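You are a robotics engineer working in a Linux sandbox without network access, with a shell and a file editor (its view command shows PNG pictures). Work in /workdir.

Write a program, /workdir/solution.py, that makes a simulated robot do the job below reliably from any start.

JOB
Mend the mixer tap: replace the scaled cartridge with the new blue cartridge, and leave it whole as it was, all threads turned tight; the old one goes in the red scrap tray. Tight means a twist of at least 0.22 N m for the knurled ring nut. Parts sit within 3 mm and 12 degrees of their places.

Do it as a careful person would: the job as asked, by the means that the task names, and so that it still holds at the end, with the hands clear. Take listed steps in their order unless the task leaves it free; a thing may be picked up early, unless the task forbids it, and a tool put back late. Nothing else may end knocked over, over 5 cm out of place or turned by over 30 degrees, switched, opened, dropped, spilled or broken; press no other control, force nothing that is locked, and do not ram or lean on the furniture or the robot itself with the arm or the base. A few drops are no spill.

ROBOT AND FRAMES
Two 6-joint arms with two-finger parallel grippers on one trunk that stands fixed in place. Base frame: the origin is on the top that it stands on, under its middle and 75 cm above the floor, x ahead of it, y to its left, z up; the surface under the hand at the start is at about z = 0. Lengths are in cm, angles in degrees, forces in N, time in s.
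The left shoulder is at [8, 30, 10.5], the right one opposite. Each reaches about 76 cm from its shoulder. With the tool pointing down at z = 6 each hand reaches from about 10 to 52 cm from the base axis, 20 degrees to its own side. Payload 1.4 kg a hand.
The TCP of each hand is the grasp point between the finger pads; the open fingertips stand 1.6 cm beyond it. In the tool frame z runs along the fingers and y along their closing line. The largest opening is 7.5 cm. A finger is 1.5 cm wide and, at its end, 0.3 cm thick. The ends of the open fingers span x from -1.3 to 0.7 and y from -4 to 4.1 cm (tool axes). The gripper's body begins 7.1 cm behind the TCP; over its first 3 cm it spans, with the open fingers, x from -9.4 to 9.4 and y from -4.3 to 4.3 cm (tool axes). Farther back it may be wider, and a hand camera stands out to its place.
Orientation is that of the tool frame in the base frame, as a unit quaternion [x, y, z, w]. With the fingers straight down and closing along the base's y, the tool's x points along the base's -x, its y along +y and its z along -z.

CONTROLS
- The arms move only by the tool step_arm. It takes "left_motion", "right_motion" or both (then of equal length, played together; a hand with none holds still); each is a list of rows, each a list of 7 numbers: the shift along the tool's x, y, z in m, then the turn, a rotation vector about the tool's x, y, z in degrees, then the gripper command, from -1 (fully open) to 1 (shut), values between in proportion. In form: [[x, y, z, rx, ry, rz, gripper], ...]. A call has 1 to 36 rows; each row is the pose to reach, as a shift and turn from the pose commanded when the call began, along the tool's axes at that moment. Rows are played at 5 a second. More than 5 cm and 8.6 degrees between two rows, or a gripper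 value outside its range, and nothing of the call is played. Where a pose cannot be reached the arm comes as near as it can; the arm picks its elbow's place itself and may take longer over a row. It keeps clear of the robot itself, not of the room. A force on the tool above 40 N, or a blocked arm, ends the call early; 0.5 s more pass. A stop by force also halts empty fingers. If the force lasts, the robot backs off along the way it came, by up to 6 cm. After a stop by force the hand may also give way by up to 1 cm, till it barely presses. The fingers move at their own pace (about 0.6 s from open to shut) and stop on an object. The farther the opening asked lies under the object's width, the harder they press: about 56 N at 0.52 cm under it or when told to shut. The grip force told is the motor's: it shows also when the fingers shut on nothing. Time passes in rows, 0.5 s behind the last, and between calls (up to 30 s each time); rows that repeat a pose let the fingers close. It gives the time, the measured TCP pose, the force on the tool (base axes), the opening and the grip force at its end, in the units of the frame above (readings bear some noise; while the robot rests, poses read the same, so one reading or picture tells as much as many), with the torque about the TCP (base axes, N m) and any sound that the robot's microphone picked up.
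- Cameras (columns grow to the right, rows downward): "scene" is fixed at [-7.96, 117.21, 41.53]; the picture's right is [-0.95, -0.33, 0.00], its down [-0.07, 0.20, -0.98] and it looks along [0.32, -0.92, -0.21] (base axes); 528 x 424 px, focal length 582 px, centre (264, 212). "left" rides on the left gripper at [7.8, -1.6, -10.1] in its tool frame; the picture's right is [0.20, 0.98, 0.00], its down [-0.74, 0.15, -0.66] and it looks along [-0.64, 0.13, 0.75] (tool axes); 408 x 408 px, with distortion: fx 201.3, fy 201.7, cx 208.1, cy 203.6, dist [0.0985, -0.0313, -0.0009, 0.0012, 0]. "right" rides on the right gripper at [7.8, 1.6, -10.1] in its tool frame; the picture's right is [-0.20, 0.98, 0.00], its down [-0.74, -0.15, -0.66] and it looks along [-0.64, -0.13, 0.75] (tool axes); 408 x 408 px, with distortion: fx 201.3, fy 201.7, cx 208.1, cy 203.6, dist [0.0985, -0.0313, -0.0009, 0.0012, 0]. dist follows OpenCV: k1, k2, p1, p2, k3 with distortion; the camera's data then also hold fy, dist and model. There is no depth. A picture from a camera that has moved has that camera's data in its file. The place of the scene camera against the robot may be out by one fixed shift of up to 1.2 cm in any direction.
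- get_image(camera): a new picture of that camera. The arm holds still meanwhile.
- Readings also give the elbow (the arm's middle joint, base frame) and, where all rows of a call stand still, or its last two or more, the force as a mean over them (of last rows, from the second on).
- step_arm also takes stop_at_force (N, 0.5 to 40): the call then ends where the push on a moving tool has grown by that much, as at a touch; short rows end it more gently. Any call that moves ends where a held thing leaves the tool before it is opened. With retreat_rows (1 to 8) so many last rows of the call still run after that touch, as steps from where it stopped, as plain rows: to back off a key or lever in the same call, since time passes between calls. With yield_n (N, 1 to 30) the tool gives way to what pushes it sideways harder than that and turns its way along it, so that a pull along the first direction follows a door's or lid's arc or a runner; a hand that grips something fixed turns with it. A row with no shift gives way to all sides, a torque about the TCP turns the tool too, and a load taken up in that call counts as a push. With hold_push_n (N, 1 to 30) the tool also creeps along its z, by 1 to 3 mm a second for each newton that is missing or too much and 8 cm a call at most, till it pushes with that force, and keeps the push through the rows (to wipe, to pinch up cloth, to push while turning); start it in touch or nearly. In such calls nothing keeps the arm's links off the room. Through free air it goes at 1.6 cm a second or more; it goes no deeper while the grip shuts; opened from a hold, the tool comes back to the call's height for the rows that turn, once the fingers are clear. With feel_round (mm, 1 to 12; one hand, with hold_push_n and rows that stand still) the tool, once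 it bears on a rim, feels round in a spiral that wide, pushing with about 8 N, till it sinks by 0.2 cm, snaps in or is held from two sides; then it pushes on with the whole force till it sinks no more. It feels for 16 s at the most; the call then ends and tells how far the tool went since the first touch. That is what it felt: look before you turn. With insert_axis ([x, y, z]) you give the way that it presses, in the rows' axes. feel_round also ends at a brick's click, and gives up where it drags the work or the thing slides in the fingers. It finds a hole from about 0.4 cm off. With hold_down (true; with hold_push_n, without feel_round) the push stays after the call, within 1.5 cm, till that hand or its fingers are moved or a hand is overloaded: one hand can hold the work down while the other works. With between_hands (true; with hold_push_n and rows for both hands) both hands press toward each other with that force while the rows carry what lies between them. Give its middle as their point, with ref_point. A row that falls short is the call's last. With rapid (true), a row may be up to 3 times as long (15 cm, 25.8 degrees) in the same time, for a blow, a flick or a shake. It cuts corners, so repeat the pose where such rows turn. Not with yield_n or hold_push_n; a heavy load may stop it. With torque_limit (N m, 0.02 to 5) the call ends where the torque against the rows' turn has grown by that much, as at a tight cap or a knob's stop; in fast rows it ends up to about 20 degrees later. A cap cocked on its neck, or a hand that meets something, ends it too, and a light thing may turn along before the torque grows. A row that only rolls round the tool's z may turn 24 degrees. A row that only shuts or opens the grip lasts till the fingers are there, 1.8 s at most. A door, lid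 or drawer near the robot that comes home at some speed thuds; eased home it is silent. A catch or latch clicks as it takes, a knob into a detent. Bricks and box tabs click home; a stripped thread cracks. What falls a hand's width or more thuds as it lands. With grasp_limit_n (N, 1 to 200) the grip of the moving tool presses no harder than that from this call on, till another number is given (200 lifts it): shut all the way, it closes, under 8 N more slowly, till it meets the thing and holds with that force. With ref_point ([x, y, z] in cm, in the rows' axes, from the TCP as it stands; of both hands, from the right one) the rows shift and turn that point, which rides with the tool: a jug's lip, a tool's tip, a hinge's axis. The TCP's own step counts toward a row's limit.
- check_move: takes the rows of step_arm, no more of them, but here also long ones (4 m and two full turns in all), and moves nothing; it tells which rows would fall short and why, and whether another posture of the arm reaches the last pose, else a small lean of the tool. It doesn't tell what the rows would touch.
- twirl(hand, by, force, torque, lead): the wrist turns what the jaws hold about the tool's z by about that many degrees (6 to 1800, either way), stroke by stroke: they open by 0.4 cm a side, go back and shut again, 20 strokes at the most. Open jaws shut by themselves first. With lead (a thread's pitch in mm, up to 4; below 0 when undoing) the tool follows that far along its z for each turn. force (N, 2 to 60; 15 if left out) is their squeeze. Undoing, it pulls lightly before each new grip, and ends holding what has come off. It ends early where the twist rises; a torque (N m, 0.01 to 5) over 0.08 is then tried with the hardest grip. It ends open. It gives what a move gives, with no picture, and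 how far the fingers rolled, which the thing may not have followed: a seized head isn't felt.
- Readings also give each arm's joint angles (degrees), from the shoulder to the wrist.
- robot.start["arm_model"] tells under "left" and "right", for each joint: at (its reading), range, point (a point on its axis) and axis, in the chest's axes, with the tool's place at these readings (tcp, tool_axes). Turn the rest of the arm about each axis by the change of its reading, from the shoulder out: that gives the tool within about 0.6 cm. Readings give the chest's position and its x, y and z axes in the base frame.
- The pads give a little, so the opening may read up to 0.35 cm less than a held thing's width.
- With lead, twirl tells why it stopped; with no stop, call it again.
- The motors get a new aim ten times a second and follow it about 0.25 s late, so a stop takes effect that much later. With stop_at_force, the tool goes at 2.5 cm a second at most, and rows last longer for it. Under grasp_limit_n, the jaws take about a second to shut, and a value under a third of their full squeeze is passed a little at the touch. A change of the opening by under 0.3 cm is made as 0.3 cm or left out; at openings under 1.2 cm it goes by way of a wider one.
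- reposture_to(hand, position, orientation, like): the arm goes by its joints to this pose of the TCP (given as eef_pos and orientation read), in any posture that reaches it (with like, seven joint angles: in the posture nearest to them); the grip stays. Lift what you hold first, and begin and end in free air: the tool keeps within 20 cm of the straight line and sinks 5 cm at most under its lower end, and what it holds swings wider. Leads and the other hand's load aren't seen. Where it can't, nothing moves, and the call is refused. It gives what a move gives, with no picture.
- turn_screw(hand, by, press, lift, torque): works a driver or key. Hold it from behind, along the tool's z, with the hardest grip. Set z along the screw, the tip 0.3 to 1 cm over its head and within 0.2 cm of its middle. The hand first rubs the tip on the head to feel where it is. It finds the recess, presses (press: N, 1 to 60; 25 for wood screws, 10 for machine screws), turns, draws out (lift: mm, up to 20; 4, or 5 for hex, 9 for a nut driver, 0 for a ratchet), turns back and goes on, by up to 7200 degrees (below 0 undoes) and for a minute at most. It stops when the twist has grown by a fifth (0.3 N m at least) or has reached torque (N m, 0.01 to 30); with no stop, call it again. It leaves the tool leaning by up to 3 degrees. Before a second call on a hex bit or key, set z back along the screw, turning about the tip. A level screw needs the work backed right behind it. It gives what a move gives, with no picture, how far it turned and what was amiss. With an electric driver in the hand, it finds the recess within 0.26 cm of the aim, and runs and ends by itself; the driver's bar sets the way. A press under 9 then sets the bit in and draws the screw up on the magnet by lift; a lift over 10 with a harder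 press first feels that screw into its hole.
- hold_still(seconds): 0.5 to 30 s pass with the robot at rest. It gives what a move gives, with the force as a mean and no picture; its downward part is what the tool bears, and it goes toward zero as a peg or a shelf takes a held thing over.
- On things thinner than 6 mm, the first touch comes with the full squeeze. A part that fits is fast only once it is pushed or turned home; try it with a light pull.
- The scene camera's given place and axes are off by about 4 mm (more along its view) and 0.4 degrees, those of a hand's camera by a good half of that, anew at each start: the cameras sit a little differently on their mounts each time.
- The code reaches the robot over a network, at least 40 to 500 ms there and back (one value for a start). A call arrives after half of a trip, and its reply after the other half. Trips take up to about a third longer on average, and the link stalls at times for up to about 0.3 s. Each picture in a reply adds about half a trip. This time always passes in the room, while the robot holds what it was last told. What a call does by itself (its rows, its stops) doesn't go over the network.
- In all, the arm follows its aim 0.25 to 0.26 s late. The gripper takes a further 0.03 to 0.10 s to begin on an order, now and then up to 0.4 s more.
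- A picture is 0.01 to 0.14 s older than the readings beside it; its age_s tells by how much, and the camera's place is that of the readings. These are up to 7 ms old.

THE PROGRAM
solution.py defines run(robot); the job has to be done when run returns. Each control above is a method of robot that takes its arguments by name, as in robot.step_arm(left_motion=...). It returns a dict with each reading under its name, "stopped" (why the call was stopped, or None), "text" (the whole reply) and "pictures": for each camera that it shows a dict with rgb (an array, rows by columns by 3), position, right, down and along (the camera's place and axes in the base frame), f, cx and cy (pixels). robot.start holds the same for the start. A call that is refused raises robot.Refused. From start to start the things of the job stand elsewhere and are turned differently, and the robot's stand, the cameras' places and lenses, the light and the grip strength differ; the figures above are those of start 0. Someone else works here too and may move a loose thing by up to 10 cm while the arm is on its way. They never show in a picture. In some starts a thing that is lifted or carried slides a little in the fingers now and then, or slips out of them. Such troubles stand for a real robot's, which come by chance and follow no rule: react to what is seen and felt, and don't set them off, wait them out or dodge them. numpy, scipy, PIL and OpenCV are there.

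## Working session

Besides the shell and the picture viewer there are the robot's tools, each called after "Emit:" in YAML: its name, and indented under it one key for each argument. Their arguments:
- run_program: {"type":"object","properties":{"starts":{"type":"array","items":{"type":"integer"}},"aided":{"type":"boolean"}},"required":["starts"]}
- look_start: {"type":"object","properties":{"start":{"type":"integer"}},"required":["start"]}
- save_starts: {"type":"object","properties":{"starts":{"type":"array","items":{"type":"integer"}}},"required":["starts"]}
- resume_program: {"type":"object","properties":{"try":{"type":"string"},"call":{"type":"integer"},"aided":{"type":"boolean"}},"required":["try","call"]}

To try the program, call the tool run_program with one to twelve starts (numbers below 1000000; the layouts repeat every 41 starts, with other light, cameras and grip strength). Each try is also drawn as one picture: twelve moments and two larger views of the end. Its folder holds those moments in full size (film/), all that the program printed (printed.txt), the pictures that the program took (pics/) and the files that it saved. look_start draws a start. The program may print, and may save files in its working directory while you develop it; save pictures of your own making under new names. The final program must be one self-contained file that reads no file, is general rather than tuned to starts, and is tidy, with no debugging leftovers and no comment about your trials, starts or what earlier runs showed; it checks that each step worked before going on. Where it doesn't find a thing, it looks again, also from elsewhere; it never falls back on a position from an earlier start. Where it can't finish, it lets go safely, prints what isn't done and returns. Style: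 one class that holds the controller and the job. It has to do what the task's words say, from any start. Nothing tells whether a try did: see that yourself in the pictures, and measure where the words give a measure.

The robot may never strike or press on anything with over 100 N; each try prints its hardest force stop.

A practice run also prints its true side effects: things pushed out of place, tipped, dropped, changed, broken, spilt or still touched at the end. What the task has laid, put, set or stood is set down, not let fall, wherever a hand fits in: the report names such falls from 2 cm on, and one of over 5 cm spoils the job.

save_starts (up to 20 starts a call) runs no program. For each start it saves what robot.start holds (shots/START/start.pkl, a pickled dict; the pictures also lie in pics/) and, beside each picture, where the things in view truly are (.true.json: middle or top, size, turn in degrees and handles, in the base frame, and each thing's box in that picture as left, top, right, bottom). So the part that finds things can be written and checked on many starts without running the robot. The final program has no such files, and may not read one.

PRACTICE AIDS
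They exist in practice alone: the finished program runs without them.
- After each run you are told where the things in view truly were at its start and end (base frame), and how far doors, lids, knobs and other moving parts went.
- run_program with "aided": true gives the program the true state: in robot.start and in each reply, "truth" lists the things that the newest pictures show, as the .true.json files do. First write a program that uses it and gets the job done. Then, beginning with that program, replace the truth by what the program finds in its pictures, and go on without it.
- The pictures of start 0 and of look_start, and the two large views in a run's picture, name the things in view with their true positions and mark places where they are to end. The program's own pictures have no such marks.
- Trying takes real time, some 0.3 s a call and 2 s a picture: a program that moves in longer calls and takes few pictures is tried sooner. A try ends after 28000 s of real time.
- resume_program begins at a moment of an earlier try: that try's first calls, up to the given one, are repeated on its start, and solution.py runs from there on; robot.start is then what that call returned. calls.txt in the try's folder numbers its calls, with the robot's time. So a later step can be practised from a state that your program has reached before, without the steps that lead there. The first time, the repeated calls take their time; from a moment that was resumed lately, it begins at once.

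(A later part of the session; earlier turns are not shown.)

```bash
cd /workdir && ls && ls runs | tail -20 && wc -l src/*.py && cat dev/build.py
```

```text
dev
pics
runs
shots
solution.py
src
start0
039_start271
039_start287
039_start288
039_start289
039_start290
039_start291
040_start264
041_start263
042_start292
042_start293
042_start294
042_start295
042_start296
042_start297
042_start298
042_start299
042_start300
042_start301
042_start302
042_start303
  416 src/geo.py
 1383 src/job.py
 1799 total
"""build.py final | build.py dev [last] | build.py resume RUN INDEX [last] [extra.py]"""
import sys,pickle,base64,zlib,re
src=open('/workdir/src/geo.py').read()+open('/workdir/src/job.py').read()
if sys.argv[1]=='final':
    out=''.join(l for l in src.splitlines(True) if '#DBG' not in l)
else:
    state=None;first=0;calls=0;rest=sys.argv[2:]
    if sys.argv[1]=='resume':
        first=int(rest[1].split('@')[0])
        if '@' in rest[1]:
            f=open(f'/workdir/runs/{rest[0]}/allstates.pkl','rb')
            while True:
                c,raw=pickle.load(f)
                if c==int(rest[1].split('@')[1]): break
        else: raw=open(f'/workdir/runs/{rest[0]}/state{first:02d}.pkl','rb').read()
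        calls=pickle.loads(raw)[1]
        state=base64.b64encode(zlib.compress(raw)).decode(); rest=rest[2:]; print('resume at call',calls)
    last=int(rest[0]) if rest else 99
    out=src+f'\nSTATE={state!r}\nFIRST={first}\nLAST={last}\nCALLS0={calls}\nEXTRA=None\n'+open('/workdir/dev/wrap.py').read()
    if len(rest)>1: out+=open(rest[1]).read()
open('/workdir/solution.py','w').write(out)
compile(out,'solution.py','exec')
```

```bash
cd /workdir && sed -n 1,520p src/job.py
```

```text
def part(radius, height, seat, entry, rim, guided, width, hold, squeeze,
         past=0.0, push=0.0, press=None, keyed=False, snaps=False):
    """What the job knows of a part.

    seat: its height on the tap; entry: the height it must clear; rim: how far above its seat the close fit begins;
    guided: how far above its seat it must stay upright;
    width, hold, squeeze: its width at the grip, the grip's height on it and the grip's force in N;
    past: how near its seat it is once past every rim; push: the force in N that it is put on with;
    press: the opening of the fingers for pressing it home from above.
    """
    return SimpleNamespace(**locals())


PARTS = {
    'old cartridge': part(1.25, 6.82, 6.7, 9.7, 3.0, 3.3, 1.6, 5.15, 200),
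    'new cartridge': part(1.25, 6.82, 6.7, 9.7, 3.0, 3.8, 1.6, 5.15, 200, 0.2, 12, 0.0, keyed=True),
    'nut': part(2.0, 1.38, 8.77, 13.55, 2.3, 2.3, 3.9, 1.85, 200, 0.85, 7),
    'dome': part(2.3, 2.25, 8.55, 13.55, 1.65, 2.0, 4.5, 1.85, 35, 0.7, 15, 2.4, snaps=True),
    'collar': part(1.33, 0.9, 10.78, 13.55, 1.3, 1.5, 2.55, 1.88, 15, 0.3, 7, 2.0),
    'lever': part(1.9, 2.38, 12.0, 13.55, 1.55, 2.3, 3.7, 1.85, 200, 0.6, 20, 1.0, keyed=True, snaps=True),
}
# Parts that show few clear edges when they rest this way, and the allowance on their score.
FAINT = {'standing collar': 20, 'lying lever': 15}
JOINTS = [0, 1, 3, 4, 5, 6]
PARKING = np.array([0.0, 0.0, -50.0, 0.0, 0.0, 0.0])
CLEAR = 18.0
FINGERTIP = 1.56
TOUCH = 7.0
PITCH = 0.15
WAIST = frame(UP * 10)
BOARD_TOP, TRAY_FLOOR = 1.1, 0.4
LEAN, QUARTER = 36.0, 88.0
LEAFLET, WALL = 46.5, -44.0


def pinch(height, azimuth, lean=0.0):
    """The tool's pose with the middle of its pads at about this height over the origin."""
    pads = upright(UP * (height + abs(lean) / 200), azimuth) @ frame(axes=turn([0, -lean, 0]) @ DOWN)
    return pads @ frame([0.1, 0, -1])


def grip_on(name, azimuth, lean=0.0):
    """The tool's pose in a part's frame when it grips that part."""
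    return pinch(PARTS[name].hold - 1, azimuth, lean)


def attitude(pose):
    """Which way up a part is in this pose."""
    return ('standing', 'lying', 'inverted')[round(tilt_of(pose) / 90)]


def shape_of(name, pose):
    """The stack of shapes that a part shows when it rests on something in this pose."""
    special = f'{attitude(pose)} {name}'
    return {special if special in SHAPES else name: 0.0}


def rests_of(name):
    """The poses in which a part can rest on level ground, over the place where it is gripped."""
    spec, rests = PARTS[name], [np.eye(4)]
    for side in (1, -1) if name == 'lever' else (1,):
        rests.append(frame([-side * (spec.hold - 0.8), 0, spec.radius], turn([0, 90 * side, 0]) @ turn(UP * 7 * side)))
    if f'inverted {name}' in SHAPES:
        rests.append(frame(UP * spec.height, turn([0, 180, 0])))
    return rests


def middle_of(name, pose):
    return carry(pose, [0, -2.8 * (name == 'lever'), PARTS[name].height / 2])


def slant_of(name, pose):
    """By how much a pose is tilted from the nearest way that the part can rest on level ground."""
    return min(np.degrees(np.arccos(np.clip(rest[2, :3] @ pose[2, :3], -1, 1))) if name == 'lever'
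               else abs(tilt_of(pose) - tilt_of(rest)) for rest in rests_of(name))


def tilts(*angles):
    """No tilt, and tilts by these angles all the way round."""
    return [np.eye(4)] + [frame(axes=turn(turn(UP * way) @ [angle, 0, 0]))
                          for angle in angles for way in range(0, 360, 45)]


def footing(name, pose):
    """The frame on the ground under the place where a part is gripped, and the part's rest in that frame.

    For a fallen part, the frame's x is the direction that has to be turned upward.
    """
    spec, tilt, across = PARTS[name], tilt_of(pose), np.cross(UP, pose[:3, 2])
    gripped = carry(pose, UP * (spec.hold - 0.8))
    righting = turn(across / (norm(across) + 1e-9) * (90 * round(tilt / 90) - tilt))
    pose = frame(gripped, righting) @ frame(-gripped) @ pose
    ground = {'standing': levelled(pose), 'lying': upright(gripped - UP * spec.radius, bearing_of(pose[:3, 2])),
              'inverted': upright(carry(pose, UP * spec.height), bearing_of(pose[:3, 0]))}[attitude(pose)]
    return ground, inv(ground) @ pose


def pad_height(name, rest):
    """How high above the ground a part is gripped that rests this way."""
    spec = PARTS[name]
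    return {'standing': spec.hold - 1, 'lying': 1.05, 'inverted': min(spec.height - 0.53, 1.6)}[attitude(rest)]


def turning_grips(name, rest):
    """The tool's poses in a fallen part's footing, before and after the quarter turn that rights it."""
    spec, before = PARTS[name], pinch(pad_height(name, rest), 0, -LEAN)
    low, high = (spec.radius, spec.hold - 0.8) if 'cartridge' in name else (pad_height(name, rest), spec.radius)
    return [before, frame(UP * high, turn([0, -QUARTER, 0])) @ frame(-UP * low) @ before]


def match_part(name, pic, stack, guess, *options):
    """Fits a part to a picture. The lever may have swivelled, so it is tried at several turns."""
    yaws = (0, -7, 7, -14, 14, -21, 21) if name == 'lever' else (0,)
    fits = [match(pic, stack, raised(guess, 0, yaw), *options) for yaw in yaws]
    return max(fits, key=lambda each: each.support + 0.08 * (each is fits[0]))


def by_key(name, pic, pose):
    """The pose of a part; that of the new cartridge is turned to where the picture shows its key."""
    yaw = key_turn(pic, pose) if name == 'new cartridge' and attitude(pose) == 'standing' else None
    return raised(pose, 0, yaw) if yaw and abs(yaw) > 4 else pose


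def crowding(points, tool, opening):
    """A cost for how many of the points lie in or close to the hand."""
    local = carry(inv(tool), points[np.abs(points[:, :2] - tool[:2, 3]).max(1) < 18])
    camera = (local[:, 2] < -6.5) & (local[:, 0] > 0) & (local[:, 0] < 11) & (np.abs(local[:, 1]) < 4.5)
    within, close = in_gripper(local, opening, 0.3) | camera, in_gripper(local, opening, 1.0)
    return 25 * np.sqrt(within.sum()) + 2 * np.sqrt(close.sum())


def azimuth_of(tool):
    return yaw_of(tool[:3, :3] @ DOWN)


def above(pose, height):
    return frame(UP * height) @ pose


def at_height(pose, height):
    return frame([*pose[:2, 3], height], pose[:3, :3])


def levelled(pose, height=0.0):
    """The pose stood upright, and raised by height."""
    return upright(pose[:3, 3] + UP * height, yaw_of(pose))


class TapRepair:
    """The controller of the two arms, and the job. A step that fails raises RuntimeError."""

    def __init__(self, robot):
        self.robot, self.reading = robot, robot.start
        self.troubles = RuntimeError, LookupError, np.linalg.LinAlgError, robot.Refused
        self.fitted = {'tap': 0.0}
        self.fitted.update((name, PARTS[name].seat) for name in ('old cartridge', 'nut', 'dome', 'collar', 'lever'))
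        self.loose, self.astray, self.tried_grips, self.tried_lanes = {}, set(), [], []
        self.heard, self.twists = set(), [0.1] * 3
        self.holding = self.held = self.first_held = self.held_rest = self.held_width = None
        self.arms = {hand: self.prepare_arm(hand) for hand in ('left', 'right')}

    # Readings and pictures

    def prepare_arm(self, hand):
        """An arm's model and state. offset is the error of its joints' readings; bias makes up for their friction."""
        given, chest = self.robot.start['arm_model'][hand], np.array(self.robot.start['chest position'])
        axis = np.array(given['axis'])[JOINTS]
        model = SimpleNamespace(
            at=np.array(given['at'])[JOINTS], range=np.array(given['range'])[JOINTS],
            axis=axis / np.linalg.norm(axis, axis=1)[:, None], point=np.array(given['point'])[JOINTS] + chest,
            tool=frame(given['tcp'] + chest, Rotation.from_matrix(np.transpose(given['tool_axes'])).as_matrix()))
        arm = self.arm = SimpleNamespace(hand=hand, model=model, base=model.point[0] * [1, 1, 0], offset=np.zeros(6),
                                         bias=np.zeros(6), grip=-1.0, table=0.0, drag=0.0, pictures=[], places={},
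                                         mount_support=0.0, in_step=True, calibrated=False)
        arm.command = self.joints()
        first = self.robot.start['pictures'][hand]
        arm.mount = arm.given_mount = inv(forward(model, arm.command)[0]) @ self.camera_pose(first)
        self.fit_mount(self.picture(first))
        return arm

    def other_hand(self):
        return 'right' if self.arm.hand == 'left' else 'left'

    def read(self, key):
        return np.array(self.reading[f'{self.arm.hand}_{key}'], float)

    def joints(self):
        axes = Rotation.from_quat(self.read('orientation')).as_matrix()
        return solve(self.arm.model, frame(self.read('eef_pos'), axes))

    def pose_at(self, joints):
        """Where the tool truly is when the joints read these angles."""
        return forward(self.arm.model, joints + self.arm.offset)[0]

    def tool(self):
        return self.pose_at(self.joints())

    @staticmethod
    def camera_pose(data):
        axes = np.transpose([data['right'], data['down'], data['along']])
        return frame(data['position'], Rotation.from_matrix(axes).as_matrix())

    def picture(self, data=None):
        """A picture from the hand's camera, new unless its data are given."""
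        arm = self.arm
        data = data or self.robot.get_image(camera=arm.hand)['pictures'][arm.hand]
        pic = SimpleNamespace(rgb=np.float32(data['rgb']), focal=np.array([data['f'], data.get('fy', data['f'])]),
                              centre=np.array([data['cx'], data['cy']]), dist=data.get('dist', np.zeros(5)),
                              opening=float(self.read('grip_width')),
                              joints=solve(arm.model, self.camera_pose(data) @ inv(arm.given_mount)))
        pic.edges = edge_maps(pic.rgb)
        arm.pictures = arm.pictures[-7:] + [pic]
        return self.placed(pic)

    def placed(self, pic):
        """The picture, with the poses of its tool and its camera by the present calibration."""
        pic.tool = self.pose_at(pic.joints)
        pic.pose = pic.tool @ self.arm.mount
        return pic

    def fit_mount(self, pic):
        """Corrects the camera's place on the hand by the outline of the open fingers."""
        arm = self.arm
        fit = match(pic, {'fingers': 0.0}, pic.tool, [0.3] * 6, arm.mount, reaches=(12, 8, 5, 3, 2, 1.5))
        if fit.support > max(arm.mount_support + 0.1, 0.5):
            arm.mount, arm.mount_support = inv(fit.pose) @ pic.pose, fit.support
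        note('mount', arm.hand, arm.mount[:3, 3], fit.support)  #DBG
        self.placed(pic)

    # Motion

    def joints_for(self, pose, margin=2.0):
        """The readings at which the tool truly has this pose, or None if it is out of reach."""
        model = self.arm.model
        joints = solve(model, pose)
        if joints is not None:
            joints = joints - self.arm.offset
            if (joints > model.range[:, 0] + margin).all() and (joints < model.range[:, 1] - margin).all():
                return joints
        return None

    def leaned(self, pose):
        """The readings for this pose, with the tool leaning outward as little as its reach demands."""
        across = np.cross(pose[:3, 3] - self.arm.base, UP)
        for lean in np.r_[0:10, 10:62:2]:
            joints = self.joints_for(frame(pose[:3, 3], turn(across / norm(across) * lean) @ pose[:3, :3]))
            if joints is not None:
                return joints
        raise RuntimeError('a place is out of reach')

    def line(self, start, end, spacing=1.5):
        """Joint readings along the straight line from one pose of the tool to another."""
        step = step_of(inv(start) @ end)
        count = int(max(norm(step[:3]) / spacing, norm(step[3:]) / 20)) + 1
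        return [self.leaned(start @ nudge(step * k / count)) for k in range(1, count + 1)]

    def play(self, path, pace=3.0, swing=8.0, **options):
        """Moves through a list of joint readings, by at most pace and swing in a row. Tells what stopped it."""
        arm, rows = self.arm, []
        last = arm.command
        for joints in path:
            joints = np.clip(joints + arm.bias, arm.model.range[:, 0] + 0.4, arm.model.range[:, 1] - 0.4)
            count = 1
            while True:
                between = np.linspace(last, joints, count + 1)
                poses = [forward(arm.model, each)[0] for each in between]
                steps = [step_of(inv(a) @ b) for a, b in zip(poses, poses[1:])]
                excess = max(max(norm(step[:3]) / pace, norm(step[3:]) / swing) for step in steps)
                if excess <= 1:
                    break
                count = int(np.ceil(count * excess))
            rows += zip(between[1:], poses[1:])
            last = joints
        rows.append(rows[-1])
        while rows:
            origin = inv(forward(arm.model, arm.command)[0])
            steps = [step_of(origin @ pose) for _, pose in rows[:36]]
            steps = steps[:next((k for k, step in enumerate(steps) if norm(step[3:]) > 171), 36)]
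            motion = [[*map(float, step[:3] / 100), *map(float, step[3:]), arm.grip] for step in steps]
            self.reading = self.robot.step_arm(**{f'{arm.hand}_motion': motion}, **options)
            arm.command, rows = rows[len(steps) - 1][0], rows[len(steps):]
            text, stopped = self.reading['text'], self.reading['stopped']
            trace(self, len(steps))  #DBG
            self.heard.update(sound for sound in ('snap', 'pop') if sound in text)
            if stopped or 'out of reach' in text or 'commanded pose is now' in text:
                arm.command, arm.bias, arm.in_step, rows = self.joints(), np.zeros(6), False, []
            if self.holding and self.read('grip_width') < max(self.held_width - 0.8, 0.15):
                self.lose_hold()
        return stopped

    def aimed(self):
        """The pose that the tool is meant to have."""
        return self.pose_at(self.arm.command - self.arm.bias)

    def glide(self, goal, **options):
        """Moves the tool in a straight line."""
        return self.play(self.line(self.aimed(), goal), **options)

    def get_in_step(self):
        """After a stop, takes the hand into free air and makes the robot's commanded pose the program's again."""
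        arm = self.arm
        self.glide(self.overhead(self.tool()))
        if 'would meet' in self.reading['text']:
            homeward = (arm.base - self.tool()[:3, 3]) * [1, 1, 0]
            self.glide(self.overhead(frame(8 * homeward / norm(homeward)) @ self.tool()), pace=1.0)
        joints = self.joints()
        with suppress(self.robot.Refused):
            self.reading = self.robot.reposture_to(hand=arm.hand, position=self.read('eef_pos').tolist(),
                                                   orientation=self.read('orientation').tolist(),
                                                   like=self.read('joint angles').tolist())
            arm.command, arm.bias, arm.in_step = joints, np.zeros(6), True

    def at_arms_length(self, pose):
        """The pose, moved out from the arm's base as far as is needed to raise the hand there."""
        outward = (pose[:3, 3] - self.arm.base) * [1, 1, 0]
        return frame(outward * max(14 / norm(outward) - 1, 0)) @ pose

    def overhead(self, pose):
        """The pose at a height that clears the table; a tool that leans far or is near the base is stood up."""
        if tilt_of(pose) < 135 or norm(pose[:2, 3] - self.arm.base[:2]) < 17.5:
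            pose = upright(pose[:3, 3], azimuth_of(pose)) @ frame(axes=DOWN)
        return self.at_arms_length(at_height(pose, max(pose[2, 3], CLEAR)))

    def travel(self, goal, opening=None, slack=3.0):
        """Moves the tool to within slack of goal, by way of a height that clears everything on the table."""
        if not self.arm.in_step:
            self.get_in_step()
        here = self.tool()
        self.arm.bias = np.zeros(6)
        if opening is not None:
            self.arm.grip = max(-1.0, 1 - 2 * opening / 7.5)
        start, end = self.overhead(here), self.overhead(goal)
        rise, top = self.line(here, start), self.leaned(end)
        count = int(np.abs(top - rise[-1]).max() / 20) + 1
        over = [self.pose_at(joints) for joints in np.linspace(rise[-1], top, count + 1)[1:-1]]
        over = [self.leaned(self.overhead(pose)) for pose in over]
        descent = self.line(end, goal, 0.4 if self.astray and not self.holding else 1.5)
        stopped = self.play(rise + rise[-1:] + over + [top, top] + descent)
        if stopped or norm((self.tool() - goal)[:3, 3]) > slack:
            raise RuntimeError('the arm was stopped on its way')

    def trim(self, goal, gain=0.7):
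        """Shifts the commands against the joints' friction, by how far the tool rests from goal."""
        self.arm.bias = np.clip(self.arm.bias + gain * (self.leaned(goal) - self.joints()), -4.0, 4.0)

    def settle(self, goal, within):
        """Moves the tool to goal, and trims the commands till it rests there."""
        for count in range(8):
            if count:
                self.trim(goal)
            if self.glide(goal, pace=1.0) or self.push() > 28:
                raise RuntimeError('the hand met something on its way')
            error = step_of(inv(self.pose_at(self.leaned(goal))) @ self.tool())
            if max(norm(error[:3]) / within, norm(error[3:]) / max(0.7, 3.5 * within)) < (1 if count < 4 else 2):
                break

    def stay(self, rows=3, **options):
        self.play([self.arm.command - self.arm.bias] * rows, **options)

    def view(self, point, height, back, azimuth=0.0):
        """Takes a picture of a spot on the table from above, standing back from it."""
        over = upright([*point[:2], height], bearing_of(point - self.arm.base) + azimuth)
        pose = self.at_arms_length(over @ frame([-back, 0, 0], DOWN))
        pose[:2, 3] = min(pose[0, 3], LEAFLET - 5), max(pose[1, 3], WALL + 13)
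        self.travel(pose, opening=None if self.holding else 7.5, slack=np.inf)
        return self.picture()

    def rest(self):
        """Takes the hand up and to its own side."""
        facing = upright(self.arm.base + UP * 24, 25 if self.arm.hand == 'left' else 0)
        self.travel(facing @ frame([18, 0, 0], DOWN), opening=7.5)

    # Finding things

    def in_hand(self, pic):
        return [(self.holding, pic.tool @ self.held)] if self.holding else []

    def on_tap(self):
        tap = self.arm.places.get('plate')
        return [] if tap is None else [(name, raised(tap, height)) for name, height in self.fitted.items()]

    def stack_of(self, slab):
        return self.fitted if slab == 'plate' else {slab: 0.0}

    def fit_flat(self, slab, pic, rough):
        """Fits the plate, the board or the tray from a rough pose, and then what stands on it, each way round."""
        doubt = (2, 2, 0.3, 0.6, 0.6, 6) if self.arm.calibrated else (2, 2, 2, 4, 4, 6)

        def best_fit(stack, guesses, centre, reaches):
            fits = [match(pic, stack, guess, doubt, centre, self.in_hand(pic), reaches=reaches) for guess in guesses]
            return max(fits, key=lambda each: each.score)

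        ways = [raised(rough, 0, yaw) @ tilt for yaw in (0, 90) for tilt in tilts(1.25 * doubt[3])]
        fit = best_fit({slab: 0.0}, ways, np.eye(4), (14, 9, 6, 3, 2, 1.5))
        if slab == 'plate':
            ways = [raised(fit.pose, 0, yaw) @ tilt @ frame([0, 1.5, 0])
                    for yaw in (0, 90, 180, 270) for tilt in tilts(0.75 * doubt[3])]
            fit = best_fit(self.fitted, ways, WAIST, (5, 3, 1.5))
            fit = best_fit(self.fitted, [fit.pose], WAIST, (3, 2, 1.5, 1.5))
        note('fits', fit.support, fit.score, fit.pose[:3, 3], yaw_of(fit.pose), tilt_of(fit.pose))  #DBG
        show(pic, self.stack_of(slab), fit, self.in_hand(pic))  #DBG
        return fit

    def find_flat(self, slab):
        """Searches the table for the tap's plate, the board or the tray. Gives the picture and the fit."""
        arm = self.arm
        pics = [self.placed(pic) for pic in arm.pictures] + self.arms[self.other_hand()].pictures[-1:]
        hints = sorted((find_slab(pic, slab) for pic in pics), key=lambda hint: -hint[1])
        spots = [pose[:3, 3] for pose, score in hints[:1] if score > 0.26]
        spots += [arm.places[slab][:3, 3]] if slab in arm.places else []
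        spots += [carry(upright(arm.base, -np.sign(arm.base[1]) * bearing), [reach, 0, 0])
                  for reach in (32, 20, 45) for bearing in (40, 5, 65) + (-25,) * (arm.hand == 'left')]
        for spot in spots:
            for height, reach, needed in ((25.0, 32, 0.42), (21.0, 40, 0.35), (19.0, 44, 0.28)):
                pic = self.view(spot, height, max(7.0, norm(spot - arm.base) - reach))
                rough, score = find_slab(pic, slab, self.in_hand(pic))
                note('slab', slab, rough[:2, 3], yaw_of(rough), score)  #DBG
                if score < 0.26:
                    break
                if score > needed and norm(rough[:2, 3] - spot[:2]) < 7:
                    fit = self.fit_flat(slab, pic, above(rough, arm.table))
                    if fit.support > 0.52:
                        arm.places[slab] = fit.pose
                        return pic, fit
                spot = rough[:3, 3]
        raise RuntimeError(f'the {slab} was not found')

    def calibrate(self):
        """Finds the tap and, from several views of it, how far the joints' readings are off.

        Each new estimate is tried on all the pictures so far, and each of them keeps its best fit.
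        """
        arm = self.arm
        arm.offset, arm.table = np.zeros(6), 0.0
        first, found = self.find_flat('plate')
        guess = np.r_[np.zeros(6), found.pose[:2, 3], 0, yaw_of(found.pose)]
        spread = np.array([1.5, 1.5, 1.5, 4, 4, 4, 10, 10, 0.4, 20])
        pics, fits, views, state = [first], [found], {}, guess

        def misfit(values):
            tap = inv(upright(values[6:9], values[9]) @ WAIST)
            errors = [weight @ step_of(tap @ forward(arm.model, pics[k].joints + values[:6])[0] @ seen @ WAIST)
                      for k, (_, seen, weight) in views.items()]
            return np.concatenate(errors + [(values - guess) / spread])

        for stance in ((21, 4, -50), (19, 3, -100), (19, 3, 0), (19, 3, 100), (20, 4, 50), (18, -1, 0), None, None):
            for k, (pic, fit) in enumerate(zip(pics, fits)):
                if fit.support > 0.5 and (k not in views or fit.score > views[k][0]):
                    noise = np.linalg.inv(fit.information) + np.diag([0.04] * 3 + [0.1] * 3) ** 2
                    views[k] = fit.score, inv(pic.tool) @ fit.pose, np.linalg.cholesky(np.linalg.inv(noise)).T
            state = min((least_squares(misfit, start, loss='cauchy', f_scale=3) for start in (state, guess)),
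                        key=lambda each: each.cost).x
            arm.offset, arm.table, arm.places['plate'] = state[:6], state[8], upright(state[6:9], state[9])
            note('calib', state, np.percentile(np.abs(misfit(state)), [85, 100]), [round(each[0]) for each in views.values()])  #DBG
            if stance:
                pics.append(self.view(arm.places['plate'][:3, 3], *stance))
            fits = [match(self.placed(pic), self.fitted, arm.places['plate'], (1, 1, 1, 2, 2, 4), WAIST, search=22,
                          reaches=(7, 5) * bool(stance) + (3, 2, 1.5, 1.5)) for pic in pics]
            if stance: show(pics[-1], self.fitted, fits[-1])  #DBG
        if len(views) < 5 or np.percentile(np.abs(misfit(state)), 85) > 4:
            raise RuntimeError('the views of the tap do not agree')
        arm.calibrated = True

    def track(self, slab, pic):
        """Updates the place of the tap, the board or the tray from a picture. Tells if it is still there."""
        guess = at_height(levelled(self.arm.places[slab]), self.arm.table)
        for search in (6, 25):
            fit = match(pic, self.stack_of(slab), guess, (0.6, 0.6, 0.2, 0.2, 0.2, 2), WAIST, self.in_hand(pic), search)
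            if fit.support > 0.55:
                break
        note('track', slab, step_of(inv(guess @ WAIST) @ fit.pose @ WAIST), 'support', fit.support)  #DBG
        show(pic, self.stack_of(slab), fit, self.in_hand(pic))  #DBG
        if fit.support > 0.45:
            self.arm.places[slab] = fit.pose
        return fit.support > 0.45

    def tap_in(self, pic):
        """The tap's pose by this picture; if it has gone, it is searched for and the step fails."""
        if not self.track('plate', pic):
            self.find_flat('plate')
            raise RuntimeError('the tap has moved')
        return self.arm.places['plate']

    def looks_like(self, name, pic, pose):
        """Whether the colour at this pose is that of the part. Chrome that lies on its side mirrors the ground."""
        chrome = 1.3, 2.2, -0.3, 0.35 if attitude(pose) == 'lying' else 0.13
        radius, height, low, high = {'new cartridge': (0.9, 2.7, -3, -0.15), 'old cartridge': (0.9, 2.7, 0.1, 0.7),
                                     'collar': (1.12, 0.8, 0.6, 3), 'nut': (1.5, 1.3, 0.1, 0.7)}.get(name, chrome)
        theta = np.radians(np.arange(0, 360, 15))
        points = carry(pose, np.c_[radius * np.cos(theta), radius * np.sin(theta), height + 0 * theta])
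        points = points[visible(pic, points)]
        note('  tint', name, np.median(tint(pic, points), 1) if len(points) else None)  #DBG
        return len(points) > 3 and low < np.median(tint(pic, points)[1]) < high

    def spot_part(self, name, pic):
        """The pose of a loose part that is still about where it was, or None."""
        ground, rest = footing(name, self.loose[name])
        guess, spread = ground @ rest, (1, 1, 0.12, 0.4, 0.4, 4)
        if name in self.astray and slant_of(name, self.loose[name]) > 6:
            guess, spread = self.loose[name], (1, 1, 0.12, 1, 1, 4)
        fit = match_part(name, pic, shape_of(name, guess), guess, spread, inv(rest) @ frame(UP), self.on_tap(), 14)
        note('spot', name, fit.pose[:3, 3], yaw_of(fit.pose), 'tilt', tilt_of(fit.pose), 'moved', fit.pose[:3, 3] - guess[:3, 3], 'support', fit.support)  #DBG
        show(pic, shape_of(name, guess), fit, self.on_tap())  #DBG
        return by_key(name, pic, fit.pose) if fit.support > 0.5 and self.looks_like(name, pic, fit.pose) else None

    def beyond(self, slab, points):
        """How far points lie outside the outline of the board, the plate or the tray."""
        if slab not in self.arm.places:
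            return np.full(np.shape(points)[:-1], np.inf)
        local = carry(inv(levelled(self.arm.places[slab])), points)[..., :2] + [0, 1.5 * (slab == 'plate')]
        return (np.abs(local) - np.array(SLABS[slab][0]) / 2).max(-1)

    def ground_at(self, points):
        """The height of the surface under points."""
        on_slab = np.minimum(self.beyond('board', points), self.beyond('plate', points)) < 0
        return self.arm.table + BOARD_TOP * on_slab + TRAY_FLOOR * (self.beyond('tray', points) < 0)

    def can_work_at(self, place):
```

```bash
cd /workdir && sed -n 520,940p src/job.py
```

```text
    def can_work_at(self, place):
        """Whether the hand gets to a place without meeting the robot or the wall."""
        x, y, base = *place[:2], self.arm.base
        own_arm, other_arm = np.hypot(x - base[0], y - base[1]), np.hypot(x - base[0], y + base[1])
        return 6.5 < own_arm < 53 and other_arm > 22 and np.hypot(x, y) > 11 and y > WALL + 6 and (x > 8 or y > 42)

    def fits_near(self, name, pic, place, reach, *slants):
        """Fits of a part with its middle within reach of a place, for each way that it can rest, the best first."""
        others, place = self.on_tap(), np.r_[place[:2], self.ground_at(place)]
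        search, fits = int(1.2 * reach * pic.focal[0] / norm(pic.pose[:3, 3] - place)), []
        for rest in rests_of(name):
            stack, middle = shape_of(name.replace('new', 'old'), rest), middle_of(name, rest)
            centre, found = inv(rest) @ frame(middle), []
            for yaw in range(0, 360, 8) if name == 'lever' or attitude(rest) == 'lying' else (0,):
                guess = upright(place, yaw) @ frame(middle * [-1, -1, 0]) @ rest
                points, tangents = seen_edges(pic, stack, guess)
                found.append((best_shift(pic, *pixels_and_normals(pic, guess, points[::2], tangents[::2]), search)[1]
                              if len(points) > 30 else -1, guess))
            guesses = [guess for _, guess in sorted(found, key=lambda each: -each[0])[:2]]
            if attitude(rest) == 'lying' and name in ('nut', 'dome'):
                guesses.append(upright(place, 180) @ frame(-place) @ guesses[0])
            for guess in guesses:
                pose = match(pic, stack, guess, (3, 3, 0.1, 0.5, 0.5, 5), centre, others, search).pose
                on_edge = above(pose, self.arm.table + BOARD_TOP / 2 - place[2])
                fits += [match(pic, stack, start, (1, 1, 0.3, 2, 2, 5), centre, others, 2 if start is pose else 6)
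                         for start in [pose] + [on_edge @ centre @ tilt @ inv(centre) for tilt in tilts(*slants)[1:]]]
        return sorted(fits, key=lambda each: -each.score)

    def fits_on_tap(self, name, pic):
        """Fits of a part that has fallen back onto the tap, level or askew, the best first."""
        spec, centre = PARTS[name], frame(UP * PARTS[name].height / 2)
        guesses = [raised(self.arm.places['plate'], height) @ centre @ tilt @ inv(centre)
                   for height in np.arange(spec.seat, spec.entry + 0.1, 0.75) for tilt in tilts(16, 34)]
        return sorted((match(pic, {name: 0.0}, guess, (0.4, 0.4, 0.3, 4, 4, 5), centre, self.on_tap(), 10)
                       for guess in guesses), key=lambda each: -each.score)

    def tap_score(self, pic, *hiding):
        """How well a picture bears out those edges of the tap that no (name, pose) pair hides."""
        return match(pic, self.fitted, self.arm.places['plate'], (0.6, 0.6, 0.2, 0.2, 0.2, 2), WAIST, hiding, 6).score

    def recognise(self, name, pics, place):
        """The score and the pose of a part near a place that all these pictures bear out best."""
        centre, last, best = frame(middle_of(name, np.eye(4))), self.loose[name], (35.0, None, [])
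        on_tap = norm(place[:2] - self.arm.places['plate'][:2, 3]) < 1
        slants = () if self.is_roomy(name, place) else (12, 24, 38)
        for first in pics:
            guesses = self.fits_on_tap(name, first) if on_tap else self.fits_near(name, first, place, 2.0, *slants)
            for pose in (each.pose for rank, each in enumerate(guesses) if rank < 4 or slant_of(name, each.pose) < 5):
                stack = {name: 0.0} if on_tap else shape_of(name.replace('new', 'old'), pose)
                pose, fits = match_all(pics, stack, pose, centre, self.on_tap())
                views = [(pic, fit) for pic, fit in zip(pics, fits)
                         if fit.support > 0.5 and self.looks_like(name, pic, fit.pose)]
                score = sum(fit.score for fit in fits) - min(slant_of(name, pose), 10)
                score += FAINT.get(f'{attitude(pose)} {name}', 0)
                score += 12 * (attitude(pose) == attitude(last) != 'standing' and norm((pose - last)[:2, 3]) < 6)
                if on_tap and score > best[0]:
                    score -= max(sum(self.tap_score(pic) - self.tap_score(pic, (name, pose)) for pic in pics), 0)
                note('  hypothesis', middle_of(name, pose), 'tilt', tilt_of(pose), 'yaw', yaw_of(pose), [f's{each.support:.2f} e{each.score:.0f}' for each in fits], score, len(views))  #DBG
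                if len(views) > 1 and score > best[0]:
                    best = score, pose, sorted(views, key=lambda each: -each[1].score)
        score, pose, views = best
        if views: note('examined', name, middle_of(name, pose), 'tilt', tilt_of(pose), 'yaw', yaw_of(pose), 'score', score)  #DBG
        if views: show(views[0][0], shape_of(name, pose), views[0][1], self.on_tap())  #DBG
        if views and name == 'new cartridge' and attitude(pose) == 'standing':
            yaws = [yaw for yaw in (key_turn(pic, fit.pose) for pic, fit in views) if yaw is not None]
            pose = raised(pose, 0, yaws[0] if yaws else 180 - self.turned_away(pose))
        return score, pose

    def turned_away(self, pose):
        """By how much a part's key or handle is turned away from the arm's base."""
        return wrap(yaw_of(pose) + 90 - bearing_of(pose[:3, 3] - self.arm.base))

    def likely_places(self, name):
        """Looks over the table and yields places where a part may be: clear ones at once, doubtful ones last."""
        arm, last, tap = self.arm, self.loose[name][:3, 3], self.arm.places['plate'][:3, 3]
        spots = [carry(upright(arm.base, -np.sign(arm.base[1]) * bearing), [reach, 0, 0]) for reach, bearings in (
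            (14, (60, 0, -60)), (25, (70, 40, 5, -30, -65, -100)), (39, (60, 35, 5, -25, -55))) for bearing in bearings]
        hints = [(25.0 if norm((last - tap)[:2]) < 12 else 20.0, tap)]
        hints += [(21.5, middle_of(name, self.loose[name]))] * (attitude(self.loose[name]) != 'standing')
        for spot in [last] + sorted(filter(self.can_work_at, spots), key=lambda each: norm(each - last)):
            pic = self.view(spot, 19.0 if norm(spot - arm.base) > 18 else 12.5, 3.0)
            earlier = [place for _, place in hints]
            for place in list(filter(self.can_work_at, odd_spots(pic, arm.table + 1.8, self.on_tap(), 20)))[:28]:
                fit = self.fits_near(name, pic, place, 3.5 if name == 'lever' else 2.5)[0]
                if fit.score > 7 and fit.support > 0.45 and self.looks_like(name, pic, fit.pose):
                    middle, near = middle_of(name, fit.pose), norm(fit.pose[:2, 3] - last[:2]) < 6
                    again = any(norm((middle - other)[:2]) < 1 for other in earlier)
                    hints.append((fit.score + 8 * near + 5 * again - 14 * (middle[0] > LEAFLET + 2), middle))
            hints.sort(key=lambda each: -each[0])
            note('search', name, spot, [(place, round(score)) for score, place in hints[:4]])  #DBG
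            show(pic, {}, None, self.on_tap())  #DBG
            while hints and hints[0][0] > 21:
                yield hints.pop(0)[1]
        yield from (place for _, place in hints[:30])

    def find_part(self, name):
        """Searches for a part that is not where it was, looking at each likely place from three sides."""
        tap, score, pose = self.arm.places['plate'], 0.0, None
        tried = [(middle_of(other, at), 1.0) for other, at in self.loose.items()
                 if other != name and other not in self.astray]
        for place in filter(self.can_work_at, self.likely_places(name)):
            if any(norm((place - other)[:2]) < gap for other, gap in tried):
                continue
            tried.append((place, 2.0))
            height = 18.0 if norm(place[:2] - tap[:2, 3]) < 18 else 12.5
            pics = [self.view(place, height, 3.0, azimuth) for azimuth in (0, 70, -70)]
            for pic in pics: show(pic, {name: 0.0}, SimpleNamespace(pose=upright(place), support=-1.0), self.on_tap())  #DBG
            score, pose = max((score, pose), self.recognise(name, pics, place), key=lambda each: each[0])
            if score > 48:
                break
        if pose is None:
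            raise LookupError(f'the {name} was not found')
        self.astray.discard(name)
        local = inv(tap) @ pose
        if norm(carry(local, UP)[:2]) < 0.4 and tilt_of(local) < 13:
            self.fitted[name] = max(local[2, 3], PARTS[name].seat)
            del self.loose[name]
            raise RuntimeError(f'the {name} has fallen onto the tap')
        self.loose[name] = pose
        if (tilt_of(pose) > 6 or self.beyond('board', pose[:3, 3]) > -PARTS[name].radius
                or PARTS[name].keyed and abs(self.turned_away(pose)) > 100):
            self.astray.add(name)

    def pose_of(self, name):
        return raised(self.arm.places['plate'], self.fitted[name]) if name in self.fitted else self.loose[name]

    def sight(self, name):
        """Looks at a part that is to be gripped; if it has gone, it is searched for and the step fails."""
        pic = self.picture()
        if name in self.fitted:
            self.tap_in(pic)
        else:
            pose = self.spot_part(name, pic)
            if pose is None or norm(step_of(inv(self.loose[name]) @ pose)[3:]) > 25:
                self.find_part(name)
                raise RuntimeError(f'the {name} has moved')
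            self.loose[name] = pose
        return self.pose_of(name)

    def check_held(self, pic):
        """Measures how the held part sits between the fingers: about as before, or slid downward."""
        name, guess = self.holding, pic.tool @ self.held
        pads = inv(guess) @ upright(carry(pic.tool, UP * 0.8), azimuth_of(pic.tool))
        stack = {name: 0.0} if attitude(self.held_rest) == 'standing' else shape_of(name, self.held_rest)
        fit = max((match_part(name, pic, stack, guess, (0.12, 0.05, 0.12, 0.6, 1.5, 2), pads, self.on_tap(), search)
                   for search in (5, 0)), key=lambda each: each.support)
        if fit.support < 0.7:
            slid = [match(pic, stack, guess @ pads @ nudge([0, 0, -slide, 0, tip, 0]) @ inv(pads),
                          (0.1, 0.05, 0.5, 1.5, 8, 8), pads, self.on_tap(), 10, (5, 3, 2, 1.5))
                    for slide in (0, 0.5, 1.0, 1.5) for tip in (-12, 0, 12)]
            slid = [each for each in slid
                    if abs(each.pose[2, 3] - guess[2, 3]) > 0.45 or tilt_of(inv(guess) @ each.pose) > 6]
            fit = max([fit] + slid, key=lambda each: each.support + 0.14 * (each is fit))
        note('held', name, step_of(inv(pic.tool @ self.held @ pads) @ fit.pose @ pads), 'support', fit.support)  #DBG
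        show(pic, stack, fit, self.on_tap())  #DBG
        if fit.support > 0.42:
            self.held = inv(pic.tool) @ by_key(name, pic, fit.pose)
        return fit.support > 0.42

    def has_slid(self):
        """Whether the held part has moved so far in the fingers that it needs a new grip."""
        gripped = UP * (PARTS[self.holding].hold - 0.8)
        return (norm(carry(self.held, gripped) - carry(self.first_held, gripped)) > 0.6
                or tilt_of(inv(self.first_held) @ self.held) > (6 if self.holding == 'nut' else 10))

    def clutter(self, name):
        """Points within the things on the table, but for this part."""
        table = self.arm.table
        ticks = np.arange(-8, 58, 0.6), np.arange(-45, 72, 0.6), np.arange(0.9, 15) + table
        grid = np.stack(np.meshgrid(*ticks), -1).reshape(-1, 3)
        x, y, z = (grid - UP * table).T
        solid = (self.ground_at(grid) > grid[:, 2]) | (np.abs(self.beyond('tray', grid) + 0.3) < 0.45) & (z < 2.2)
        middle, half = self.arm.places['plate'][1, 3], 30.0
        if name in self.loose and middle_of(name, self.loose[name])[0] > LEAFLET + 1:
            # A part that is seen beyond the leaflet's foot lies beside the leaflet.
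            half = max(abs(self.loose[name][1, 3] - middle) - 4, 6)
        solid |= (np.abs(x - LEAFLET - 0.73 * z) < 0.4) & (np.abs(y - middle) < half)
        solid |= (np.hypot(x, y) < 7) | (np.hypot(x - 6, np.abs(y) - 30) < 4.5)
        for other, pose in self.on_tap() + [each for each in self.loose.items() if each[0] != name]:
            solid |= inside(SHAPES[other], carry(inv(pose), grid), 0.15)
        return grid[solid]

    # Gripping and setting down

    def effort(self, pose, rise, grip):
        """How awkward it is to hold a part by this grip from a pose up to rise above it."""
        joints = [self.joints_for(raised(pose, height) @ grip, 3.5) for height in (rise, 0)]
        return np.inf if joints[0] is None or joints[1] is None else abs(joints[0][5]) / 15

    def best_grip(self, name, source, rise, target=None, target_rise=0.0):
        """The grip that leans least and lets a part go up from source and down to target. Gives its cost too."""
        azimuths = np.array([60, 75, 90, 105, 120, 270] if name == 'lever' else range(0, 360, 15))
        best, clutter = (np.inf, None), self.clutter(name) if name in self.loose else np.zeros((0, 3))
        clutter = clutter[clutter[:, 2] > source[2, 3] + 0.4]
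        for lean in (0,) if name == 'nut' else range(0, 42, 3):
            if lean >= best[0]:
                break
            grips = [grip_on(name, azimuth, lean) for azimuth in azimuths]
            costs = lean + np.array([self.effort(source, rise, grip) for grip in grips])
            costs += [crowding(clutter, source @ grip, PARTS[name].width + 2.2) for grip in grips]
            if target is not None:
                later = np.array([self.effort(target, target_rise, grip) for grip in grips])
                costs += later if PARTS[name].keyed else later.min()
            if PARTS[name].keyed:
                costs += np.abs(wrap(azimuths - 90)) / 8
            else:
                costs += [sum(40 * (inv(tried) @ source @ grip)[1, 1] ** 2 for tried in self.tried_grips
                              if norm((tried - source)[:2, 3]) < 1.5) for grip in grips]
            if costs.min() < best[0]:
                best = costs.min(), grips[costs.argmin()]
        return best

    def best_turn(self, target, rise):
        """The target, turned about its axis if that suits the arm that holds a part much better."""
        grip = self.held_rest @ inv(self.held)
        yaw = min(range(0, 360, 15), key=lambda each: self.effort(raised(target, 0, each), rise, grip) + 3 * bool(each))
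        return raised(target, 0, yaw)

    def open(self, opening):
        self.holding = None
        self.arm.grip = max(-1.0, 1 - 2 * opening / 7.5)
        self.stay(3)

    def come_to(self, name, grip, opening):
        """Brings the fingers to a part, looking on the way."""
        hover = max(3.5, 15.2 - self.fitted[name] - PARTS[name].hold + FINGERTIP) if name in self.fitted else 3.5
        self.travel(above(self.pose_of(name) @ grip, hover), opening)
        for _ in range(3):
            before = self.pose_of(name)
            pose = self.sight(name)
            if norm(pose[:2, 3] - before[:2, 3]) < 0.6:
                break
            self.glide(above(pose @ grip, hover))
        self.settle(above(pose @ grip, 2.8), 0.35)
        if self.sink(above(pose @ grip, 0.7), 0.0, TOUCH, 0.15) > 0.5:
            raise RuntimeError(f'something is in the way of the fingers at the {name}')
        goal = self.sight(name) @ grip
        if name in self.loose:
            goal = above(goal, max(self.sink(above(goal, 0.1), 0.5, TOUCH, 0.0), 0))
        self.settle(goal, 0.11)

    def take_hold(self, name, slack=0.4):
        """Shuts the fingers, which must stop within slack of the part's width."""
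        self.arm.grip = 1.0
        self.stay(6, grasp_limit_n=PARTS[name].squeeze)
        self.held_width = float(self.read('grip_width'))
        if abs(self.held_width - PARTS[name].width) > slack:
            self.open(PARTS[name].width + 2)
            raise RuntimeError(f'the fingers missed the {name}')
        self.holding, self.held = name, inv(self.tool()) @ self.pose_of(name)
        self.held[1, 3] -= carry(self.held, UP * (PARTS[name].hold - 0.8))[1]
        self.first_held, self.held_rest = self.held, footing(name, self.pose_of(name))[1]

    def grasp(self, name, grip):
        """Grips a part, given the tool's pose in the part's frame."""
        if grip is None:
            raise RuntimeError(f'the {name} is out of reach')
        note('GRASP', name, step_of(grip @ frame(axes=DOWN)))  #DBG
        self.come_to(name, grip, PARTS[name].width + 2.2)
        self.take_hold(name)

    def lose_hold(self):
        name, self.holding = self.holding, None
        if name not in self.fitted:
            self.loose[name] = at_height(levelled(self.tool()), self.arm.table)
            self.astray.add(name)
        raise RuntimeError(f'the {name} slipped out of the fingers')

    def push(self):
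        """How hard the tool presses down, beyond the joints' friction."""
        return self.read('contact_force')[2] - self.arm.drag

    def sink(self, goal, free, limit, lowest=-0.9, watch=None):
        """Lowers the tool toward goal till it presses with limit or a part snaps in. Gives its height above goal.

        More than free above goal it should meet nothing; there it is steered onto the line that leads down to goal.
        watch, if given, tells how far it truly is from that line.
        """
        height, step, drags = self.aimed()[2, 3] - goal[2, 3], 0.3, []
        self.heard.clear()
        while True:
            height -= step
            stopped = self.glide(above(goal, height))
            *aside, actual = (self.tool() - goal)[:3, 3]
            step = 0.3 if self.push() < 12 else 0.15
            note('  sink', height, actual, np.array(aside))  #DBG
            if actual > free and actual - height < 0.5 and self.push() < 12:
                drags.append(self.read('contact_force')[2])
                self.arm.drag = np.clip(np.median(drags), 0, 8)
                self.trim(above(goal, height), 0.7)
                if watch:
                    seen = watch()
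                    note('  seen', seen)  #DBG
                    goal, aside = frame([*(aside - seen), 0]) @ goal, seen
                if actual < free + 0.45 and norm(aside) > (0.06 if watch else 0.08) and len(drags) < 9:
                    step = 0.06
            elif self.push() > limit and actual - height > 0.1 or self.read('contact_force')[2] > 33:
                return actual
            if stopped or 'snap' in self.heard or actual < lowest or height < actual - 2.5:
                return actual

    def unload(self):
        """Takes the push off the tool where it has got to."""
        self.glide(at_height(self.aimed(), self.tool()[2, 3] + 0.05), pace=0.4)

    def let_go(self, rise=3.5):
        self.open(PARTS[self.holding].width + 1.4)
        self.glide(above(self.aimed(), rise), pace=1.0)

    def touch_down(self, target):
        """Lowers the held part from just above a pose till the ground bears it."""
        goal = target @ inv(self.held)
        self.settle(above(goal, 1.5), 0.2)
        if not -1.8 < self.sink(goal, 0.5, TOUCH, -1.8) < 1.0:
            raise RuntimeError(f'the {self.holding} does not come to rest where it should')
        self.unload()
        self.loose[self.holding] = self.tool() @ self.held

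    def set_down(self, ground):
        """Sets the held part down on a frame on the ground, the way up that it was gripped."""
        self.travel(above(ground @ self.held_rest @ inv(self.held), 2.6))
        self.check_held(self.picture())
        self.touch_down(ground @ self.held_rest)
        self.let_go()

    def pick_up(self, name, grip):
        """Grips a loose part and lifts it. A grip that fails is remembered."""
        if grip is not None:
            self.tried_grips.append(self.loose[name] @ grip)
        self.grasp(name, grip)
        del self.loose[name]
        self.glide(above(self.aimed(), 2.0), pace=0.5)
        self.check_held(self.picture())
        self.tried_grips.clear()

    def free_spot(self):
        """A pose on the board for the held part, away from the other parts and from the tap."""
        name, arm = self.holding, self.arm
        pic = self.view(arm.places['board'][:3, 3], 20.0, 3.0)
        if not self.track('board', pic):
            pic = self.find_flat('board')[0]
        board = at_height(levelled(arm.places['board']), arm.table + BOARD_TOP)
        tap = arm.places['plate']
        taken = [(tap[:2, 3], 15.0), (carry(tap, [0, -9, 0])[:2], 10.0), (arm.base[:2], 18.0)]
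        for other, pose in self.loose.items():
            if other != name:
                taken.append((pose[:2, 3], 10.0 if 'cartridge' in other else 7.0))
                taken += [(carry(pose, [0, -6, 0])[:2], 6.0)] * (other == 'lever')
        for spot in odd_spots(pic, board[2, 3] + 1, self.in_hand(pic), 42):
            in_view = visible(pic, spot + [corner for corner, _ in square(1.5, 0)], others=self.in_hand(pic)).all()
            if in_view and self.beyond('board', spot) < -1.8 and all(norm(spot[:2] - point) > 4 for point, _ in taken):
                note('unknown thing at', spot)  #DBG
                taken.append((spot[:2], 7.0))
        options, grip = [], inv(self.held)
        for x in np.arange(-7.5, 7.6, 1):
            for y in np.arange(-8.5, 8.6, 1):
                place = carry(board, [x, y, 0])
                for aside in (0, 45, -45, 90, -90):
                    pose = upright(place, bearing_of(place - arm.base) + aside - azimuth_of(grip))
                    ends = [place, carry(pose, [0, -6, 0])] if name == 'lever' else [place]
                    room = min(norm(end[:2] - point) - gap + 5 * k
                               for k, end in enumerate(ends) for point, gap in taken)
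                    cost = abs(norm((place - arm.base)[:2]) - 27) / 6 - norm([x, y]) / 4 - min(room, 0.5) * 10
                    cost += abs(aside) / 5 + max(abs(self.turned_away(pose)) - 30, 0) * PARTS[name].keyed
                    options.append((cost, pose, [grip]))
        return self.clearest(name, options, PARTS[name].width + 1.4)[0]

    # Fallen parts

    def clearest(self, name, options, opening):
        """Of several (cost, ground frame, tool poses in it), the one that best keeps clear of the things about.

        A grip that has failed before is avoided.
        """
        clutter, best = self.clutter(name), (np.inf, None, None)
        for cost, ground, tools in sorted(options, key=lambda each: each[0]):
            cost += 100 * sum(norm(step_of(inv(ground @ tools[0]) @ tried) * [10, 10, 10, 1, 1, 1]) < 25
                              for tried in self.tried_grips)
            for tool in tools:
                if cost < best[0]:
                    cost += crowding(clutter[clutter[:, 2] > ground[2, 3] + 0.4], ground @ tool, opening)
                if cost < best[0]:
                    cost += self.effort(ground, 3.5, tool)
            if cost < best[0]:
                best = cost, ground, tools
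        if best[1] is None:
            raise LookupError(f'the {name} is out of reach')
        note('clearest', best[0], best[1][:3, 3], yaw_of(best[1]), step_of(best[2][0] @ frame(axes=DOWN)))  #DBG
        return best[1:]

    def gather(self, name):
        """Picks a part up from wherever it has fallen, as it lies."""
        pose, options = self.loose[name], []
        ground, rest = footing(name, pose)
        if slant_of(name, pose) > 8:
            ground = pose @ inv(rest)
        azimuths = (0, 180) if attitude(rest) == 'lying' else range(0, 360, 15)
        if name == 'lever':
            azimuths = [bearing_of(rest[:3, 1]) + side + aside for side in (0, 180) for aside in (0, -12, 12, -24, 24)]
        for azimuth, lean in product(azimuths, range(-36, 37, 6)):
            # The fingers' broad side must stay off a cartridge's shoulder.
            shift = frame([0.4 * ('cartridge' in name and attitude(rest) == 'lying' and azimuth == 180), 0, 0])
            tool = shift @ pinch(pad_height(name, rest), azimuth, lean)
            at = ground @ tool
            options.append(((360 - tilt_of(tool) - tilt_of(at)) / 2 + 60 * abs(at[2, 1]), ground, [tool]))
        self.pick_up(name, inv(pose) @ ground @ self.clearest(name, options, PARTS[name].width + 2.2)[1][0])

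    def is_roomy(self, name, place, reach=4.5):
        """Whether the ground within reach of a place is level, and clear of the tap and the other parts."""
        around = place + [corner for corner, _ in square(reach, 0)]
        others = [middle_of(other, pose) for other, pose in self.loose.items() if other != name]
        return (np.ptp(self.ground_at(around)) == 0 and self.beyond('plate', place) > reach
                and all(norm((place - other)[:2]) > reach + 2.5 for other in others))

    def free_lane(self, later_tools=()):
        """A frame on level ground for the held part, with room for the hand now and in later poses."""
        arm, name, options = self.arm, self.holding, []
        tools = [*later_tools, self.held_rest @ inv(self.held)]
        for reach, bearing in product(range(18, 37, 3), range(-72, 110, 6)):
            place = carry(upright(arm.base, bearing), [reach, 0, 0])
            on_table = place[0] > 2 and place[1] < arm.places['board'][1, 3] + 24
```

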